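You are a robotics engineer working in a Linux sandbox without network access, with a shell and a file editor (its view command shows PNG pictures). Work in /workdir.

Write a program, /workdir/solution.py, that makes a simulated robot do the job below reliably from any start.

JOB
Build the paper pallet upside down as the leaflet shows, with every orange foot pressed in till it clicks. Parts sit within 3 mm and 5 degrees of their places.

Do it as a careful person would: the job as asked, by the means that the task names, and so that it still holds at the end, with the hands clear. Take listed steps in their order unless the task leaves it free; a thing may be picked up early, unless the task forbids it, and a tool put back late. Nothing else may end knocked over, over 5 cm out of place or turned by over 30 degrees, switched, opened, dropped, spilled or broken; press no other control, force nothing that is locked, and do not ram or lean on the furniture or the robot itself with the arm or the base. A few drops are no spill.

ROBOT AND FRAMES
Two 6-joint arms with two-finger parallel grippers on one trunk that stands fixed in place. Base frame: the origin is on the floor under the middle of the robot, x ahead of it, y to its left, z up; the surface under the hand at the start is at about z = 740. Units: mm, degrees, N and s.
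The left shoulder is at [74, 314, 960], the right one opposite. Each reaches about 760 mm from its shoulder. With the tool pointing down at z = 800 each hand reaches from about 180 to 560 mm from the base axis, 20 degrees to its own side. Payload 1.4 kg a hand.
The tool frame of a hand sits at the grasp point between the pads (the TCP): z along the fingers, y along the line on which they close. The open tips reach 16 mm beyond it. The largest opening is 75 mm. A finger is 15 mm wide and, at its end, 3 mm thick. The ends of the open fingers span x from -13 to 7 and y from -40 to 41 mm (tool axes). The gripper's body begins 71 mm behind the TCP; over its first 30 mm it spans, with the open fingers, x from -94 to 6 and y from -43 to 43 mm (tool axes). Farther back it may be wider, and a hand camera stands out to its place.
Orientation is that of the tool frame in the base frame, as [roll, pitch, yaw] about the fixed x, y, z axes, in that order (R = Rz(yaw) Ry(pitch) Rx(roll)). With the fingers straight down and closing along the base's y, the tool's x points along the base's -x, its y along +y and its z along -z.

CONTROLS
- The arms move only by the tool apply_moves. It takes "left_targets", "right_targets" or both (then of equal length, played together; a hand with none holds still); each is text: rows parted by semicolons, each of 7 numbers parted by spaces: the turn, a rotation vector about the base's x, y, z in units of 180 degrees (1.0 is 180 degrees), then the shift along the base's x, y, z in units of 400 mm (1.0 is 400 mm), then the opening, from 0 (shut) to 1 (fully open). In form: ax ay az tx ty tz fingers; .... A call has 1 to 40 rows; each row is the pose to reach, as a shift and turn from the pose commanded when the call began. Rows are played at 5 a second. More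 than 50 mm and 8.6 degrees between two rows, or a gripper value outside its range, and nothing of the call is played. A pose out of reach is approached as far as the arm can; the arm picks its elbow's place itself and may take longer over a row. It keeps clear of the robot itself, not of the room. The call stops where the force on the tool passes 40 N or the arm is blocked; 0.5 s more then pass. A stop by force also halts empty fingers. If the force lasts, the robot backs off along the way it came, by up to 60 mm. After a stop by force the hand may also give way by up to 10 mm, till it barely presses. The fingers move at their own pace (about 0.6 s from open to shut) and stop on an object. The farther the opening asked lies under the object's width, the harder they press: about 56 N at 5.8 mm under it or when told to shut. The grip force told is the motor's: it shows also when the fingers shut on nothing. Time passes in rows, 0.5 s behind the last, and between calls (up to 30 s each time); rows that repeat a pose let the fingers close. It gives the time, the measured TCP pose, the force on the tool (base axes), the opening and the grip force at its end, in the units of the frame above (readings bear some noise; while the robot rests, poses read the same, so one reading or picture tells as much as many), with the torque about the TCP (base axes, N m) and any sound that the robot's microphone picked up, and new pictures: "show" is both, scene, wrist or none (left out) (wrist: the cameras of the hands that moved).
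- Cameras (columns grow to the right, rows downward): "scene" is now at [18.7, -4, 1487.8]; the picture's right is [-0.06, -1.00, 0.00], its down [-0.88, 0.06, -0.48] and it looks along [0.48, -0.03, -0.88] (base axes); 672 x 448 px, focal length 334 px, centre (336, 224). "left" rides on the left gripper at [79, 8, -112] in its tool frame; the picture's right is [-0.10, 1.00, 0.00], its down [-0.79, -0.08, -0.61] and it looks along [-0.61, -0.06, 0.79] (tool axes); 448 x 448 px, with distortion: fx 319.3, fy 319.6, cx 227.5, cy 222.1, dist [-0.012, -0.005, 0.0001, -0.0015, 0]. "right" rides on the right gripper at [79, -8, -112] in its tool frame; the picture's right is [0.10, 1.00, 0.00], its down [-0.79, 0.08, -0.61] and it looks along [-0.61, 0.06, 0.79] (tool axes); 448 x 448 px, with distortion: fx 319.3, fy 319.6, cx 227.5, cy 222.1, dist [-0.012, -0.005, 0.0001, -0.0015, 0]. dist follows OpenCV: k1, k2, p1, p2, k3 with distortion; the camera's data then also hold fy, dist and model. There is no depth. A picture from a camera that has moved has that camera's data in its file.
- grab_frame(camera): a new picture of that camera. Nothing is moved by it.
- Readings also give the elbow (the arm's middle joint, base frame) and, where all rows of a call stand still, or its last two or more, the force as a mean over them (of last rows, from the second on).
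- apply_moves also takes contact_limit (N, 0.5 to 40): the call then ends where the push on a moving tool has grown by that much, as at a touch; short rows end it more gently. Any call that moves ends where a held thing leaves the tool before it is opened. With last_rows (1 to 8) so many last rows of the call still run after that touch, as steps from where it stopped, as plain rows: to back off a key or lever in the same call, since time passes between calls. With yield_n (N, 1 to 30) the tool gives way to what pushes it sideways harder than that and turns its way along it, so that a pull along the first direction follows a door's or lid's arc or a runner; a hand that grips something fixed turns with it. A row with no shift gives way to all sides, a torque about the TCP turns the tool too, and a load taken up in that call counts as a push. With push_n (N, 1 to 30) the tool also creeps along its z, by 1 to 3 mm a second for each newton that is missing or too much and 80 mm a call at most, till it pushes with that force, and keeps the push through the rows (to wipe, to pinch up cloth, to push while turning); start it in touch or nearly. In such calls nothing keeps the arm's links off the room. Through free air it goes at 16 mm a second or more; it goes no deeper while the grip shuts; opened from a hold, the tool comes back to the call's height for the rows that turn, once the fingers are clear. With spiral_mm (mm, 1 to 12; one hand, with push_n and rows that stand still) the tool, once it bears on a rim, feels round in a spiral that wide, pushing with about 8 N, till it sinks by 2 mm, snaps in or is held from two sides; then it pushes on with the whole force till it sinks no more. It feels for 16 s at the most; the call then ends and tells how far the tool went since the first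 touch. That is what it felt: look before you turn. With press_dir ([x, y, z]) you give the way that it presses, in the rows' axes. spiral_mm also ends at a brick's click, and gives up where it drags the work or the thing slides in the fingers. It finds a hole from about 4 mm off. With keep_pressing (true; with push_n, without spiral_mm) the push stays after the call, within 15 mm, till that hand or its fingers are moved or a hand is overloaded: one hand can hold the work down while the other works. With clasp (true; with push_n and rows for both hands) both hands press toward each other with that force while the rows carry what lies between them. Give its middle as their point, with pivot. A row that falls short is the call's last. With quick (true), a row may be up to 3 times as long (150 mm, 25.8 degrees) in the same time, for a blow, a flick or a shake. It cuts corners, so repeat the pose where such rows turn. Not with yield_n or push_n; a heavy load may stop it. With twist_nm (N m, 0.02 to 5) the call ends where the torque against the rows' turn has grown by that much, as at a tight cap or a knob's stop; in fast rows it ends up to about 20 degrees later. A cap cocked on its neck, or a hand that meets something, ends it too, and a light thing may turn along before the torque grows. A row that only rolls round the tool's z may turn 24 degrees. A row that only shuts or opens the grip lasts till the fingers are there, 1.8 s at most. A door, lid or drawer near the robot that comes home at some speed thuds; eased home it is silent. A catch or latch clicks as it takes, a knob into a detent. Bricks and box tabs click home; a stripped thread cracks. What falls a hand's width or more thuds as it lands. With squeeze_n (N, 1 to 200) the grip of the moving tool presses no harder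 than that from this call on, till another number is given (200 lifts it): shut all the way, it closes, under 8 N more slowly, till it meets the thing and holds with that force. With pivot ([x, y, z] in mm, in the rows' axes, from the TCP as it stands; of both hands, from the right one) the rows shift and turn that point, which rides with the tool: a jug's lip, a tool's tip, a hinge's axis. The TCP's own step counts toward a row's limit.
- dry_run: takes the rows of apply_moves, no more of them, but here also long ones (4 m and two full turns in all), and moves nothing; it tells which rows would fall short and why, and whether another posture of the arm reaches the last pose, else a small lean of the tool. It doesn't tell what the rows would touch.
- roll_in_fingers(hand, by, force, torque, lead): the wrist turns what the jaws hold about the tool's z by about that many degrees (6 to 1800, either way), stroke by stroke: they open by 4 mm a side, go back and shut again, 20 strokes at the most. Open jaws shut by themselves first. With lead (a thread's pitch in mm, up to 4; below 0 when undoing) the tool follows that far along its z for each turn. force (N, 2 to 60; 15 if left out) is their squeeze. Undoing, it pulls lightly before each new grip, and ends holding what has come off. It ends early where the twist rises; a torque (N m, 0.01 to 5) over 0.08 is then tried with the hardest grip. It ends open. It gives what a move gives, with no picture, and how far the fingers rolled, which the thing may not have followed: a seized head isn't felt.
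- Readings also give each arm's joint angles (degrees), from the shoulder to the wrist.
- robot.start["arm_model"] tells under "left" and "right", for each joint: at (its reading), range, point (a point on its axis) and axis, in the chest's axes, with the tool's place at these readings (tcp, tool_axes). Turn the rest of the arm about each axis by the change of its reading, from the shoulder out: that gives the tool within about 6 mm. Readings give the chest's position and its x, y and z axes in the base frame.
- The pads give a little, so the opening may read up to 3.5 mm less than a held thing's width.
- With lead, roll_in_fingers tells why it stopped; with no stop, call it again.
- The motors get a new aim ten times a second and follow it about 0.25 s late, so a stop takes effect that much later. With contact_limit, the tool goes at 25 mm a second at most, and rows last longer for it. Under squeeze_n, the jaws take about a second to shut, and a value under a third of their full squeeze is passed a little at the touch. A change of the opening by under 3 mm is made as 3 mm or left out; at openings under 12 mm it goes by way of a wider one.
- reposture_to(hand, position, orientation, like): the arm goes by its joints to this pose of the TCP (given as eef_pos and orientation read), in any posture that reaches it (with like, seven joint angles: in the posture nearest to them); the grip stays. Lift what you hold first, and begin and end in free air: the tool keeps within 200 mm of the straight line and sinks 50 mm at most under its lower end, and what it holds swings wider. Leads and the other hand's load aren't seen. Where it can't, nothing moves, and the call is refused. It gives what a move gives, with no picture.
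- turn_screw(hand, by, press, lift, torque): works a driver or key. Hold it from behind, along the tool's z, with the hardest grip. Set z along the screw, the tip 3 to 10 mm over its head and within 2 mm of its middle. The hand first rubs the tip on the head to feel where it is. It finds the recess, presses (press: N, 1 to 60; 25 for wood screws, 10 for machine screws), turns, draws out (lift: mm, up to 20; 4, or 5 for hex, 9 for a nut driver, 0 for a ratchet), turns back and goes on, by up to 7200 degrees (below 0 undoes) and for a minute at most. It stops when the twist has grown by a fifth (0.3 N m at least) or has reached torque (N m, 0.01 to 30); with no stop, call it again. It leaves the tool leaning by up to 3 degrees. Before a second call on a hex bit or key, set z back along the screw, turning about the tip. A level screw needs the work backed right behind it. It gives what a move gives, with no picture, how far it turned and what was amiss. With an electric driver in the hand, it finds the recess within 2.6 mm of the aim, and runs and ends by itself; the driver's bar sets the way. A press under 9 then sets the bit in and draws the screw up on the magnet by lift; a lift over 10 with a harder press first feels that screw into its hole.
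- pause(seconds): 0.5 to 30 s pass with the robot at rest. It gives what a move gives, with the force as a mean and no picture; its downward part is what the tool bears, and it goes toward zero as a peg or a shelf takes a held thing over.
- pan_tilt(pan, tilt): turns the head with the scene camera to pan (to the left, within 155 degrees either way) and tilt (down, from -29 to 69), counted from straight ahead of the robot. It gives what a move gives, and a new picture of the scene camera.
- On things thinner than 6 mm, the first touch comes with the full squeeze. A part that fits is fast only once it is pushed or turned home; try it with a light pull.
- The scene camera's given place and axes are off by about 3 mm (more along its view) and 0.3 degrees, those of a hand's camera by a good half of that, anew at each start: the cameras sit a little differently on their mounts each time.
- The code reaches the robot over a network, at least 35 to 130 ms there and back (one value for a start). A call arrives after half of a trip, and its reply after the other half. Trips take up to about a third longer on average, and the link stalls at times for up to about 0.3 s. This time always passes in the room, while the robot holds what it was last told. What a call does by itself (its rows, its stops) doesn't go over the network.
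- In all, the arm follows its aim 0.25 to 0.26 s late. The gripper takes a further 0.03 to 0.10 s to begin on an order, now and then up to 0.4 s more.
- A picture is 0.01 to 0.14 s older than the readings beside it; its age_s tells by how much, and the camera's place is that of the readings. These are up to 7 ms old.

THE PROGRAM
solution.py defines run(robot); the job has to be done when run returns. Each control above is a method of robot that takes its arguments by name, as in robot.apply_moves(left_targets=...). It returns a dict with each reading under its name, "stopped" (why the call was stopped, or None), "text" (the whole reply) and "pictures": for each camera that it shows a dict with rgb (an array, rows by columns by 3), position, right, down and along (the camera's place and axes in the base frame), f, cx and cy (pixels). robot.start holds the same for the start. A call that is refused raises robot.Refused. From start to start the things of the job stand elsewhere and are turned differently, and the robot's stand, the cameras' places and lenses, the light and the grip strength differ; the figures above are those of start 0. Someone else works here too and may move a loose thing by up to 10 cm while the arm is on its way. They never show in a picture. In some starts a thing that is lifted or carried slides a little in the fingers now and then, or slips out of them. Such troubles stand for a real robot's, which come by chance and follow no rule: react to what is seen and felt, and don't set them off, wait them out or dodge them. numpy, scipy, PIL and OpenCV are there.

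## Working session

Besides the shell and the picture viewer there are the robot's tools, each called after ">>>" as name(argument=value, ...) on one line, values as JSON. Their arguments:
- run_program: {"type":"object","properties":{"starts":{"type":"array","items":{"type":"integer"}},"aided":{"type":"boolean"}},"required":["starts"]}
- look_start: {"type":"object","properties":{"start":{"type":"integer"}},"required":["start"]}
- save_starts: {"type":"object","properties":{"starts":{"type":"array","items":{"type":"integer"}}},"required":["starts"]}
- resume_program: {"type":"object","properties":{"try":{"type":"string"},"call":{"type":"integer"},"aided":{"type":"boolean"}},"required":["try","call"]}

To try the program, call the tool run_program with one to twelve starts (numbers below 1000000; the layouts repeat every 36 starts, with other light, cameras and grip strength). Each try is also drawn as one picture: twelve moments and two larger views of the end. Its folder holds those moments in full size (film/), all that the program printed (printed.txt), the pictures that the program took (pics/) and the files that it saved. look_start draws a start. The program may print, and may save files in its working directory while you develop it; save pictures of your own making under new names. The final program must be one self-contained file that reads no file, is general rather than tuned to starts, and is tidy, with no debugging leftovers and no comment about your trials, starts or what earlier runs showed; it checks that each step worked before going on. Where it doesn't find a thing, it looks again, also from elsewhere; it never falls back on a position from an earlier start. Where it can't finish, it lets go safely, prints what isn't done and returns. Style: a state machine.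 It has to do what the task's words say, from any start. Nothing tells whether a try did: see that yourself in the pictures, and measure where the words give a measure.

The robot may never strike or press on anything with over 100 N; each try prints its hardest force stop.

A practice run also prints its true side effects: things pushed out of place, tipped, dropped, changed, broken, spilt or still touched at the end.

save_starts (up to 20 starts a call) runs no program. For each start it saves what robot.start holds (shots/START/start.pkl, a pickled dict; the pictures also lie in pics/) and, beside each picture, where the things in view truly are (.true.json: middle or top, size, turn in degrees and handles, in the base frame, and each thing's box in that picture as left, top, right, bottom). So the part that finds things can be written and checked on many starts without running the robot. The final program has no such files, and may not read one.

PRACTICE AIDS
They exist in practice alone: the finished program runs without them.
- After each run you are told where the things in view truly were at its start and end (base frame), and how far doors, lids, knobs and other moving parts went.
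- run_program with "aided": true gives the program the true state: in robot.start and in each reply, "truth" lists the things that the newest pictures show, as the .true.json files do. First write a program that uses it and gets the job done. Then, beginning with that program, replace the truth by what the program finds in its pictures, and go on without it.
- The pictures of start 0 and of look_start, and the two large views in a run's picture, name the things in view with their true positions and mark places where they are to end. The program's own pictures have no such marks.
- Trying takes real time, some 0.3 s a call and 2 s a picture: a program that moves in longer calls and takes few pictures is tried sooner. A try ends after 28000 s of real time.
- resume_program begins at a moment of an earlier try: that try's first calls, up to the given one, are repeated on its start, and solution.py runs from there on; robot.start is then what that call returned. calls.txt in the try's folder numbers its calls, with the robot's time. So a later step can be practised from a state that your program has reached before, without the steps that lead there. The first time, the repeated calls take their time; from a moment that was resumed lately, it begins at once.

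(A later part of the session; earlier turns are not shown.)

>>> run_program(starts=[48,49,50,51,52,53,54,55,56,57,58,59], aided=true)

```text
start 48: the program ran to its end; ended at 7 s after 4 calls; force stops 0; side effects: none; picture: runs/010_start48/film.png
truly, at the start (base frame, mm): pallet deck middle [409.0, 78.0, 750.0], turned -90.0 degrees; pallet core middle [485.0, 414.0, 770.0], turned 100.0 degrees; pallet core middle [232.0, 334.0, 770.0], turned 64.0 degrees; pallet core middle [289.0, 552.0, 770.0], turned 10.0 degrees; pallet core middle [412.0, 403.0, 770.0], turned -151.0 degrees; pallet core middle [460.0, 620.0, 770.0], turned -62.0 degrees; pallet core middle [370.0, 548.0, 770.0], turned 54.0 degrees; pallet runner middle [467.0, -198.0, 748.0], turned -89.0 degrees; pallet runner middle [450.0, -292.0, 748.0], turned -92.0 degrees; pallet runner middle [547.0, -383.0, 748.0], turned 89.0 degrees; pallet foot middle [622.0, 92.0, 761.0], turned -132.0 degrees; pallet foot middle [602.0, 374.0, 761.0], turned 136.0 degrees; pallet foot middle [457.0, 332.0, 761.0], turned 76.0 degrees; pallet foot middle [675.0, 467.0, 761.0], turned -88.0 degrees; pallet foot middle [312.0, 461.0, 761.0], turned -10.0 degrees; pallet foot middle [483.0, 504.0, 761.0], turned 133.0 degrees
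truly, at the end (base frame, mm): pallet deck middle [409.0, 78.0, 750.0], turned -90.0 degrees; pallet core middle [485.0, 414.0, 770.0], turned 100.0 degrees; pallet core middle [232.0, 334.0, 770.0], turned 64.0 degrees; pallet core middle [289.0, 552.0, 770.0], turned 10.0 degrees; pallet core middle [412.0, 403.0, 770.0], turned -151.0 degrees; pallet core middle [460.0, 620.0, 770.0], turned -62.0 degrees; pallet core middle [370.0, 548.0, 770.0], turned 54.0 degrees; pallet runner middle [467.0, -198.0, 748.0], turned -89.0 degrees; pallet runner middle [450.0, -292.0, 748.0], turned -92.0 degrees; pallet runner middle [547.0, -383.0, 748.0], turned 89.0 degrees; pallet foot middle [622.0, 92.0, 761.0], turned -132.0 degrees; pallet foot middle [602.0, 374.0, 761.0], turned 136.0 degrees; pallet foot middle [457.0, 332.0, 761.0], turned 76.0 degrees; pallet foot middle [675.0, 467.0, 761.0], turned -88.0 degrees; pallet foot middle [312.0, 461.0, 761.0], turned -10.0 degrees; pallet foot middle [483.0, 504.0, 761.0], turned 133.0 degrees

start 49: the program ran to its end; ended at 8 s after 4 calls; force stops 0; side effects: none; picture: runs/010_start49/film.png
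truly, at the start (base frame, mm): pallet deck middle [475.0, -30.0, 750.0], turned -90.0 degrees; pallet core middle [397.0, 411.0, 770.0], turned -84.0 degrees; pallet core middle [755.0, 394.0, 770.0], turned -30.0 degrees; pallet core middle [282.0, 151.0, 770.0], turned -4.0 degrees; pallet core middle [343.0, 221.0, 770.0], turned 71.0 degrees; pallet core middle [396.0, 322.0, 770.0], turned -137.0 degrees; pallet runner middle [493.0, -299.0, 748.0], turned -90.0 degrees; pallet runner middle [457.0, -401.0, 748.0], turned -89.0 degrees; pallet runner middle [513.0, -487.0, 748.0], turned 88.0 degrees; pallet foot middle [499.0, 225.0, 761.0], turned -38.0 degrees; pallet foot middle [511.0, 411.0, 761.0], turned 55.0 degrees; pallet foot middle [467.0, 473.0, 761.0], turned -111.0 degrees; pallet foot middle [691.0, 218.0, 761.0], turned -8.0 degrees; pallet foot middle [671.0, 308.0, 761.0], turned 102.0 degrees; pallet foot middle [550.0, 345.0, 761.0], turned 68.0 degrees
truly, at the end (base frame, mm): pallet deck middle [475.0, -30.0, 750.0], turned -90.0 degrees; pallet core middle [397.0, 411.0, 770.0], turned -84.0 degrees; pallet core middle [755.0, 394.0, 770.0], turned -30.0 degrees; pallet core middle [282.0, 151.0, 770.0], turned -4.0 degrees; pallet core middle [343.0, 221.0, 770.0], turned 71.0 degrees; pallet core middle [396.0, 322.0, 770.0], turned -137.0 degrees; pallet core middle [655.0, 517.0, 770.0], turned -82.0 degrees; pallet runner middle [493.0, -299.0, 748.0], turned -90.0 degrees; pallet runner middle [457.0, -401.0, 748.0], turned -89.0 degrees; pallet runner middle [513.0, -487.0, 748.0], turned 88.0 degrees; pallet foot middle [499.0, 225.0, 761.0], turned -38.0 degrees; pallet foot middle [511.0, 411.0, 761.0], turned 55.0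 degrees; pallet foot middle [467.0, 473.0, 761.0], turned -111.0 degrees; pallet foot middle [691.0, 218.0, 761.0], turned -8.0 degrees; pallet foot middle [671.0, 308.0, 761.0], turned 102.0 degrees; pallet foot middle [550.0, 345.0, 761.0], turned 68.0 degrees

start 50: the program ran to its end; ended at 8 s after 4 calls; force stops 0; side effects: none; picture: runs/010_start50/film.png
truly, at the start (base frame, mm): pallet deck middle [475.0, -80.0, 750.0], turned -90.0 degrees; pallet core middle [270.0, 61.0, 770.0], turned -72.0 degrees; pallet core middle [443.0, 335.0, 770.0], turned -83.0 degrees; pallet core middle [298.0, 368.0, 770.0], turned 91.0 degrees; pallet core middle [468.0, 184.0, 770.0], turned 170.0 degrees; pallet core middle [369.0, 329.0, 770.0], turned 19.0 degrees; pallet core middle [545.0, 236.0, 770.0], turned -91.0 degrees; pallet runner middle [451.0, -353.0, 748.0], turned -90.0 degrees; pallet runner middle [561.0, -443.0, 748.0], turned 91.0 degrees; pallet foot middle [361.0, 195.0, 761.0], turned -115.0 degrees; pallet foot middle [484.0, 479.0, 761.0], turned -106.0 degrees; pallet foot middle [530.0, 319.0, 761.0], turned 133.0 degrees; pallet foot middle [670.0, 200.0, 761.0], turned -118.0 degrees; pallet foot middle [682.0, 297.0, 761.0], turned 15.0 degrees; pallet foot middle [761.0, 372.0, 761.0], turned -10.0 degrees
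truly, at the end (base frame, mm): pallet deck middle [475.0, -80.0, 750.0], turned -90.0 degrees; pallet core middle [270.0, 61.0, 770.0], turned -72.0 degrees; pallet core middle [443.0, 335.0, 770.0], turned -83.0 degrees; pallet core middle [298.0, 368.0, 770.0], turned 91.0 degrees; pallet core middle [468.0, 184.0, 770.0], turned 170.0 degrees; pallet core middle [369.0, 329.0, 770.0], turned 19.0 degrees; pallet core middle [545.0, 236.0, 770.0], turned -91.0 degrees; pallet runner middle [451.0, -353.0, 748.0], turned -90.0 degrees; pallet runner middle [558.0, -588.0, 748.0], turned -60.0 degrees; pallet runner middle [561.0, -443.0, 748.0], turned 91.0 degrees; pallet foot middle [361.0, 195.0, 761.0], turned -115.0 degrees; pallet foot middle [484.0, 479.0, 761.0], turned -106.0 degrees; pallet foot middle [530.0, 319.0, 761.0], turned 133.0 degrees; pallet foot middle [670.0, 200.0, 761.0], turned -118.0 degrees; pallet foot middle [682.0, 297.0, 761.0], turned 15.0 degrees; pallet foot middle [761.0, 372.0, 761.0], turned -10.0 degrees

start 51: the program ran to its end; ended at 9 s after 4 calls; force stops 0; side effects: none; picture: runs/010_start51/film.png
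truly, at the start (base frame, mm): pallet deck middle [452.0, -13.0, 750.0], turned 5.0 degrees; pallet core middle [248.0, 449.0, 770.0], turned -92.0 degrees; pallet core middle [506.0, 221.0, 770.0], turned 63.0 degrees; pallet core middle [246.0, 380.0, 770.0], turned -54.0 degrees; pallet core middle [475.0, 293.0, 770.0], turned 11.0 degrees; pallet core middle [467.0, 401.0, 770.0], turned -135.0 degrees; pallet core middle [284.0, 269.0, 770.0], turned -101.0 degrees; pallet runner middle [406.0, -295.0, 748.0], turned -86.0 degrees; pallet runner middle [425.0, -381.0, 748.0], turned -90.0 degrees; pallet runner middle [415.0, -533.0, 748.0], turned -121.0 degrees; pallet foot middle [361.0, 385.0, 761.0], turned 112.0 degrees; pallet foot middle [503.0, 466.0, 761.0], turned -74.0 degrees; pallet foot middle [361.0, 245.0, 761.0], turned 126.0 degrees; pallet foot middle [640.0, 249.0, 761.0], turned -3.0 degrees; pallet foot middle [586.0, 341.0, 781.0], turned -78.0 degrees; pallet foot middle [672.0, 397.0, 761.0], turned -178.0 degrees
truly, at the end (base frame, mm): pallet deck middle [452.0, -13.0, 750.0], turned 5.0 degrees; pallet core middle [248.0, 449.0, 770.0], turned -92.0 degrees; pallet core middle [506.0, 221.0, 770.0], turned 63.0 degrees; pallet core middle [246.0, 380.0, 770.0], turned -54.0 degrees; pallet core middle [475.0, 293.0, 770.0], turned 11.0 degrees; pallet core middle [467.0, 401.0, 770.0], turned -135.0 degrees; pallet core middle [284.0, 269.0, 770.0], turned -101.0 degrees; pallet runner middle [406.0, -295.0, 748.0], turned -86.0 degrees; pallet runner middle [425.0, -381.0, 748.0], turned -90.0 degrees; pallet runner middle [415.0, -533.0, 748.0], turned -121.0 degrees; pallet foot middle [361.0, 385.0, 761.0], turned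 112.0 degrees; pallet foot middle [503.0, 466.0, 761.0], turned -74.0 degrees; pallet foot middle [361.0, 245.0, 761.0], turned 126.0 degrees; pallet foot middle [640.0, 249.0, 761.0], turned -3.0 degrees; pallet foot middle [586.0, 341.0, 781.0], turned -78.0 degrees; pallet foot middle [672.0, 397.0, 761.0], turned -178.0 degrees

start 52: the program ran to its end; ended at 9 s after 4 calls; force stops 0; side effects: none; picture: runs/010_start52/film.png
truly, at the start (base frame, mm): pallet deck middle [491.0, 19.0, 750.0], turned -84.0 degrees; pallet core middle [355.0, 293.0, 770.0], turned 102.0 degrees; pallet core middle [366.0, 409.0, 770.0], turned -22.0 degrees; pallet core middle [284.0, 452.0, 770.0], turned 79.0 degrees; pallet core middle [270.0, 232.0, 770.0], turned -63.0 degrees; pallet core middle [280.0, 374.0, 770.0], turned -87.0 degrees; pallet runner middle [425.0, -242.0, 748.0], turned -90.0 degrees; pallet runner middle [425.0, -323.0, 748.0], turned -87.0 degrees; pallet foot middle [550.0, 485.0, 761.0], turned -124.0 degrees; pallet foot middle [450.0, 309.0, 761.0], turned 113.0 degrees; pallet foot middle [437.0, 420.0, 781.0], turned -84.0 degrees; pallet foot middle [730.0, 336.0, 761.0], turned -92.0 degrees; pallet foot middle [449.0, 532.0, 761.0], turned 69.0 degrees; pallet foot middle [624.0, 330.0, 761.0], turned -140.0 degrees
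truly, at the end (base frame, mm): pallet deck middle [491.0, 19.0, 750.0], turned -84.0 degrees; pallet core middle [355.0, 293.0, 770.0], turned 102.0 degrees; pallet core middle [543.0, 387.0, 770.0], turned 87.0 degrees; pallet core middle [366.0, 409.0, 770.0], turned -22.0 degrees; pallet core middle [284.0, 452.0, 770.0], turned 79.0 degrees; pallet core middle [270.0, 232.0, 770.0], turned -63.0 degrees; pallet core middle [280.0, 374.0, 770.0], turned -87.0 degrees; pallet runner middle [425.0, -242.0, 748.0], turned -90.0 degrees; pallet runner middle [425.0, -323.0, 748.0], turned -87.0 degrees; pallet runner middle [539.0, -425.0, 748.0], turned -95.0 degrees; pallet foot middle [550.0, 485.0, 761.0], turned -124.0 degrees; pallet foot middle [450.0, 309.0, 761.0], turned 113.0 degrees; pallet foot middle [437.0, 420.0, 781.0], turned -84.0 degrees; pallet foot middle [730.0, 336.0, 761.0], turned -92.0 degrees; pallet foot middle [449.0, 532.0, 761.0], turned 69.0 degrees; pallet foot middle [624.0, 330.0, 761.0], turned -140.0 degrees

start 53: the program ran to its end; ended at 9 s after 4 calls; force stops 0; side effects: none; picture: runs/010_start53/film.png
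truly, at the start (base frame, mm): pallet deck middle [447.0, 52.0, 750.0], turned -5.0 degrees; pallet core middle [470.0, 335.0, 770.0], turned -90.0 degrees; pallet core middle [223.0, 294.0, 770.0], turned -98.0 degrees; pallet core middle [298.0, 533.0, 770.0], turned -16.0 degrees; pallet core middle [391.0, 292.0, 770.0], turned -111.0 degrees; pallet core middle [521.0, 409.0, 770.0], turned 9.0 degrees; pallet core middle [307.0, 307.0, 770.0], turned -62.0 degrees; pallet runner middle [466.0, -168.0, 748.0], turned -92.0 degrees; pallet runner middle [472.0, -332.0, 748.0], turned -81.0 degrees; pallet foot middle [337.0, 415.0, 761.0], turned 94.0 degrees; pallet foot middle [634.0, 323.0, 761.0], turned 158.0 degrees; pallet foot middle [425.0, 551.0, 761.0], turned -75.0 degrees; pallet foot middle [648.0, 454.0, 761.0], turned -123.0 degrees; pallet foot middle [579.0, 322.0, 761.0], turned -8.0 degrees; pallet foot middle [499.0, 482.0, 761.0], turned 164.0 degrees
truly, at the end (base frame, mm): pallet deck middle [447.0, 52.0, 750.0], turned -5.0 degrees; pallet core middle [470.0, 335.0, 770.0], turned -90.0 degrees; pallet core middle [223.0, 294.0, 770.0], turned -98.0 degrees; pallet core middle [298.0, 533.0, 770.0], turned -16.0 degrees; pallet core middle [391.0, 292.0, 770.0], turned -111.0 degrees; pallet core middle [521.0, 409.0, 770.0], turned 9.0 degrees; pallet core middle [307.0, 307.0, 770.0], turned -62.0 degrees; pallet runner middle [466.0, -168.0, 748.0], turned -92.0 degrees; pallet runner middle [472.0, -332.0, 748.0], turned -81.0 degrees; pallet runner middle [475.0, -505.0, 748.0], turned 71.0 degrees; pallet foot middle [337.0, 415.0, 761.0], turned 94.0 degrees; pallet foot middle [634.0, 323.0, 761.0], turned 158.0 degrees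; pallet foot middle [425.0, 551.0, 761.0], turned -75.0 degrees; pallet foot middle [648.0, 454.0, 761.0], turned -123.0 degrees; pallet foot middle [579.0, 322.0, 761.0], turned -8.0 degrees; pallet foot middle [499.0, 482.0, 761.0], turned 164.0 degrees

start 54: the program ran to its end; ended at 8 s after 4 calls; force stops 0; side effects: none; picture: runs/010_start54/film.png
truly, at the start (base frame, mm): pallet deck middle [526.0, -91.0, 750.0], turned -87.0 degrees; pallet core middle [345.0, 199.0, 770.0], turned -169.0 degrees; pallet core middle [555.0, 341.0, 770.0], turned -84.0 degrees; pallet core middle [488.0, 447.0, 770.0], turned 178.0 degrees; pallet core middle [661.0, 287.0, 770.0], turned -73.0 degrees; pallet core middle [428.0, 193.0, 770.0], turned 85.0 degrees; pallet core middle [648.0, 183.0, 770.0], turned -93.0 degrees; pallet runner middle [540.0, -351.0, 748.0], turned -92.0 degrees; pallet runner middle [525.0, -431.0, 748.0], turned -90.0 degrees; pallet runner middle [531.0, -558.0, 748.0], turned 71.0 degrees; pallet foot middle [574.0, 452.0, 761.0], turned 175.0 degrees; pallet foot middle [353.0, 430.0, 761.0], turned -26.0 degrees; pallet foot middle [389.0, 346.0, 761.0], turned 99.0 degrees; pallet foot middle [725.0, 451.0, 761.0], turned 128.0 degrees; pallet foot middle [772.0, 206.0, 761.0], turned 96.0 degrees; pallet foot middle [504.0, 211.0, 761.0], turned 146.0 degrees
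truly, at the end (base frame, mm): pallet deck middle [526.0, -91.0, 750.0], turned -87.0 degrees; pallet core middle [345.0, 199.0, 770.0], turned -169.0 degrees; pallet core middle [555.0, 341.0, 770.0], turned -84.0 degrees; pallet core middle [488.0, 447.0, 770.0], turned 178.0 degrees; pallet core middle [661.0, 287.0, 770.0], turned -73.0 degrees; pallet core middle [428.0, 193.0, 770.0], turned 85.0 degrees; pallet core middle [648.0, 183.0, 770.0], turned -93.0 degrees; pallet runner middle [540.0, -351.0, 748.0], turned -92.0 degrees; pallet runner middle [525.0, -431.0, 748.0], turned -90.0 degrees; pallet runner middle [531.0, -558.0, 748.0], turned 71.0 degrees; pallet foot middle [574.0, 452.0, 761.0], turned 175.0 degrees; pallet foot middle [353.0, 430.0, 761.0], turned -26.0 degrees; pallet foot middle [389.0, 346.0, 761.0], turned 99.0 degrees; pallet foot middle [725.0, 451.0, 761.0], turned 128.0 degrees; pallet foot middle [772.0, 206.0, 761.0], turned 96.0 degrees; pallet foot middle [504.0, 211.0, 761.0], turned 146.0 degrees

start 55: the program ran to its end; ended at 9 s after 4 calls; force stops 0; side effects: none; picture: runs/010_start55/film.png
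truly, at the start (base frame, mm): pallet deck middle [473.0, -93.0, 750.0], turned -88.0 degrees; pallet core middle [555.0, 369.0, 770.0], turned 76.0 degrees; pallet core middle [355.0, 301.0, 770.0], turned 178.0 degrees; pallet core middle [275.0, 352.0, 770.0], turned 118.0 degrees; pallet core middle [345.0, 426.0, 770.0], turned 82.0 degrees; pallet core middle [671.0, 66.0, 770.0], turned -179.0 degrees; pallet core middle [332.0, 185.0, 770.0], turned 101.0 degrees; pallet runner middle [441.0, -347.0, 748.0], turned -90.0 degrees; pallet runner middle [542.0, -434.0, 748.0], turned -88.0 degrees; pallet runner middle [550.0, -527.0, 748.0], turned -93.0 degrees; pallet foot middle [427.0, 200.0, 761.0], turned -21.0 degrees; pallet foot middle [626.0, 286.0, 761.0], turned 61.0 degrees; pallet foot middle [579.0, 172.0, 781.0], turned -107.0 degrees; pallet foot middle [762.0, 357.0, 761.0], turned 155.0 degrees; pallet foot middle [446.0, 327.0, 761.0], turned -54.0 degrees
truly, at the end (base frame, mm): pallet deck middle [473.0, -93.0, 750.0], turned -88.0 degrees; pallet core middle [555.0, 369.0, 770.0], turned 76.0 degrees; pallet core middle [355.0, 301.0, 770.0], turned 178.0 degrees; pallet core middle [275.0, 352.0, 770.0], turned 118.0 degrees; pallet core middle [345.0, 426.0, 770.0], turned 82.0 degrees; pallet core middle [671.0, 66.0, 770.0], turned -179.0 degrees; pallet core middle [332.0, 185.0, 770.0], turned 101.0 degrees; pallet runner middle [441.0, -347.0, 748.0], turned -90.0 degrees; pallet runner middle [542.0, -434.0, 748.0], turned -88.0 degrees; pallet runner middle [550.0, -527.0, 748.0], turned -93.0 degrees; pallet foot middle [427.0, 200.0, 761.0], turned -21.0 degrees; pallet foot middle [626.0, 286.0, 761.0], turned 61.0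 degrees; pallet foot middle [655.0, 453.0, 761.0], turned -172.0 degrees; pallet foot middle [579.0, 172.0, 781.0], turned -107.0 degrees; pallet foot middle [762.0, 357.0, 761.0], turned 155.0 degrees; pallet foot middle [446.0, 327.0, 761.0], turned -54.0 degrees

start 56: the program ran to its end; ended at 8 s after 4 calls; force stops 0; side effects: none; picture: runs/010_start56/film.png
truly, at the start (base frame, mm): pallet deck middle [333.0, -87.0, 750.0], turned -88.0 degrees; pallet core middle [210.0, 242.0, 770.0], turned 25.0 degrees; pallet core middle [224.0, 317.0, 770.0], turned -86.0 degrees; pallet core middle [547.0, 329.0, 770.0], turned -131.0 degrees; pallet core middle [370.0, 466.0, 770.0], turned -48.0 degrees; pallet core middle [298.0, 299.0, 770.0], turned 28.0 degrees; pallet core middle [278.0, 472.0, 770.0], turned -110.0 degrees; pallet runner middle [348.0, -345.0, 748.0], turned -92.0 degrees; pallet runner middle [358.0, -433.0, 748.0], turned -94.0 degrees; pallet foot middle [295.0, 221.0, 761.0], turned 150.0 degrees; pallet foot middle [424.0, 299.0, 761.0], turned -6.0 degrees; pallet foot middle [443.0, 394.0, 761.0], turned 118.0 degrees; pallet foot middle [494.0, 228.0, 761.0], turned -103.0 degrees; pallet foot middle [567.0, 133.0, 761.0], turned 88.0 degrees; pallet foot middle [666.0, 378.0, 761.0], turned 1.0 degrees
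truly, at the end (base frame, mm): pallet deck middle [333.0, -87.0, 750.0], turned -88.0 degrees; pallet core middle [210.0, 242.0, 770.0], turned 25.0 degrees; pallet core middle [224.0, 317.0, 770.0], turned -86.0 degrees; pallet core middle [547.0, 329.0, 770.0], turned -131.0 degrees; pallet core middle [370.0, 466.0, 770.0], turned -48.0 degrees; pallet core middle [298.0, 299.0, 770.0], turned 28.0 degrees; pallet core middle [278.0, 472.0, 770.0], turned -110.0 degrees; pallet runner middle [348.0, -345.0, 748.0], turned -92.0 degrees; pallet runner middle [358.0, -433.0, 748.0], turned -94.0 degrees; pallet runner middle [359.0, -569.0, 748.0], turned -92.0 degrees; pallet foot middle [295.0, 221.0, 761.0], turned 150.0 degrees; pallet foot middle [424.0, 299.0, 761.0], turned -6.0 degrees; pallet foot middle [443.0, 394.0, 761.0], turned 118.0 degrees; pallet foot middle [494.0, 228.0, 761.0], turned -103.0 degrees; pallet foot middle [567.0, 133.0, 761.0], turned 88.0 degrees; pallet foot middle [666.0, 378.0, 761.0], turned 1.0 degrees

start 57: the program ran to its end; ended at 9 s after 4 calls; force stops 0; side effects: none; picture: runs/010_start57/film.png
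truly, at the start (base frame, mm): pallet deck middle [366.0, -92.0, 750.0], turned -88.0 degrees; pallet core middle [212.0, 180.0, 770.0], turned 68.0 degrees; pallet core middle [371.0, 273.0, 770.0], turned 60.0 degrees; pallet core middle [460.0, 230.0, 770.0], turned -14.0 degrees; pallet core middle [326.0, 197.0, 770.0], turned -34.0 degrees; pallet core middle [555.0, 445.0, 770.0], turned -101.0 degrees; pallet core middle [632.0, 370.0, 770.0], turned 31.0 degrees; pallet runner middle [376.0, -352.0, 748.0], turned -90.0 degrees; pallet runner middle [375.0, -431.0, 748.0], turned -90.0 degrees; pallet foot middle [364.0, 438.0, 761.0], turned -129.0 degrees; pallet foot middle [595.0, 276.0, 761.0], turned 71.0 degrees; pallet foot middle [595.0, 174.0, 761.0], turned 30.0 degrees; pallet foot middle [593.0, 85.0, 761.0], turned 25.0 degrees; pallet foot middle [474.0, 341.0, 761.0], turned 100.0 degrees; pallet foot middle [226.0, 483.0, 761.0], turned 101.0 degrees
truly, at the end (base frame, mm): pallet deck middle [366.0, -92.0, 750.0], turned -88.0 degrees; pallet core middle [212.0, 180.0, 770.0], turned 68.0 degrees; pallet core middle [371.0, 273.0, 770.0], turned 60.0 degrees; pallet core middle [460.0, 230.0, 770.0], turned -14.0 degrees; pallet core middle [326.0, 197.0, 770.0], turned -34.0 degrees; pallet core middle [555.0, 445.0, 770.0], turned -101.0 degrees; pallet core middle [632.0, 370.0, 770.0], turned 31.0 degrees; pallet runner middle [376.0, -352.0, 748.0], turned -90.0 degrees; pallet runner middle [375.0, -431.0, 748.0], turned -90.0 degrees; pallet runner middle [363.0, -542.0, 748.0], turned 75.0 degrees; pallet foot middle [364.0, 438.0, 761.0], turned -129.0 degrees; pallet foot middle [595.0, 276.0, 761.0], turned 71.0 degrees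; pallet foot middle [595.0, 174.0, 761.0], turned 30.0 degrees; pallet foot middle [593.0, 85.0, 761.0], turned 25.0 degrees; pallet foot middle [474.0, 341.0, 761.0], turned 100.0 degrees; pallet foot middle [226.0, 483.0, 761.0], turned 101.0 degrees

start 58: the program ran to its end; ended at 9 s after 4 calls; force stops 0; side effects: none; picture: runs/010_start58/film.png
truly, at the start (base frame, mm): pallet deck middle [390.0, -23.0, 750.0], turned -91.0 degrees; pallet core middle [333.0, 395.0, 770.0], turned -74.0 degrees; pallet core middle [379.0, 233.0, 770.0], turned -82.0 degrees; pallet core middle [292.0, 322.0, 770.0], turned 178.0 degrees; pallet core middle [413.0, 504.0, 770.0], turned -103.0 degrees; pallet core middle [358.0, 303.0, 770.0], turned 2.0 degrees; pallet core middle [580.0, 474.0, 770.0], turned 115.0 degrees; pallet runner middle [392.0, -295.0, 748.0], turned -89.0 degrees; pallet runner middle [425.0, -381.0, 748.0], turned -90.0 degrees; pallet foot middle [627.0, 237.0, 761.0], turned -1.0 degrees; pallet foot middle [581.0, 332.0, 761.0], turned 29.0 degrees; pallet foot middle [526.0, 252.0, 761.0], turned 104.0 degrees; pallet foot middle [458.0, 267.0, 761.0], turned 97.0 degrees; pallet foot middle [432.0, 441.0, 761.0], turned 98.0 degrees; pallet foot middle [290.0, 517.0, 761.0], turned 125.0 degrees
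truly, at the end (base frame, mm): pallet deck middle [390.0, -23.0, 750.0], turned -91.0 degrees; pallet core middle [333.0, 395.0, 770.0], turned -74.0 degrees; pallet core middle [379.0, 233.0, 770.0], turned -82.0 degrees; pallet core middle [292.0, 322.0, 770.0], turned 178.0 degrees; pallet core middle [413.0, 504.0, 770.0], turned -103.0 degrees; pallet core middle [358.0, 303.0, 770.0], turned 2.0 degrees; pallet core middle [580.0, 474.0, 770.0], turned 115.0 degrees; pallet runner middle [392.0, -295.0, 748.0], turned -89.0 degrees; pallet runner middle [425.0, -381.0, 748.0], turned -90.0 degrees; pallet runner middle [395.0, -547.0, 748.0], turned 52.0 degrees; pallet foot middle [627.0, 237.0, 761.0], turned -1.0 degrees; pallet foot middle [581.0, 332.0, 761.0], turned 29.0 degrees; pallet foot middle [526.0, 252.0, 761.0], turned 104.0 degrees; pallet foot middle [458.0, 267.0, 761.0], turned 97.0 degrees; pallet foot middle [432.0, 441.0, 761.0], turned 98.0 degrees; pallet foot middle [290.0, 517.0, 761.0], turned 125.0 degrees

start 59: the program ran to its end; ended at 8 s after 4 calls; force stops 0; side effects: none; picture: runs/010_start59/film.png
truly, at the start (base frame, mm): pallet deck middle [453.0, 0.0, 750.0], turned 177.0 degrees; pallet core middle [275.0, 249.0, 770.0], turned 121.0 degrees; pallet core middle [286.0, 342.0, 770.0], turned -9.0 degrees; pallet core middle [398.0, 503.0, 770.0], turned 5.0 degrees; pallet core middle [421.0, 375.0, 770.0], turned 174.0 degrees; pallet core middle [368.0, 306.0, 770.0], turned -89.0 degrees; pallet core middle [624.0, 208.0, 770.0], turned 74.0 degrees; pallet runner middle [548.0, -305.0, 748.0], turned -90.0 degrees; pallet runner middle [424.0, -388.0, 748.0], turned -89.0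 degrees; pallet foot middle [277.0, 470.0, 761.0], turned -148.0 degrees; pallet foot middle [467.0, 246.0, 761.0], turned 113.0 degrees; pallet foot middle [672.0, 425.0, 761.0], turned 112.0 degrees; pallet foot middle [548.0, 464.0, 761.0], turned -37.0 degrees; pallet foot middle [523.0, 351.0, 761.0], turned 82.0 degrees; pallet foot middle [636.0, 314.0, 761.0], turned -53.0 degrees
truly, at the end (base frame, mm): pallet deck middle [453.0, 0.0, 750.0], turned 177.0 degrees; pallet core middle [275.0, 249.0, 770.0], turned 121.0 degrees; pallet core middle [286.0, 342.0, 770.0], turned -9.0 degrees; pallet core middle [398.0, 503.0, 770.0], turned 5.0 degrees; pallet core middle [421.0, 375.0, 770.0], turned 174.0 degrees; pallet core middle [368.0, 306.0, 770.0], turned -89.0 degrees; pallet core middle [624.0, 208.0, 770.0], turned 74.0 degrees; pallet runner middle [548.0, -305.0, 748.0], turned -90.0 degrees; pallet runner middle [424.0, -388.0, 748.0], turned -89.0 degrees; pallet runner middle [410.0, -504.0, 748.0], turned -101.0 degrees; pallet foot middle [277.0, 470.0, 761.0], turned -148.0 degrees; pallet foot middle [467.0, 246.0, 761.0], turned 113.0 degrees; pallet foot middle [672.0, 425.0, 761.0], turned 112.0 degrees; pallet foot middle [548.0, 464.0, 761.0], turned -37.0 degrees; pallet foot middle [523.0, 351.0, 761.0], turned 82.0 degrees; pallet foot middle [636.0, 314.0, 761.0], turned -53.0 degrees
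```

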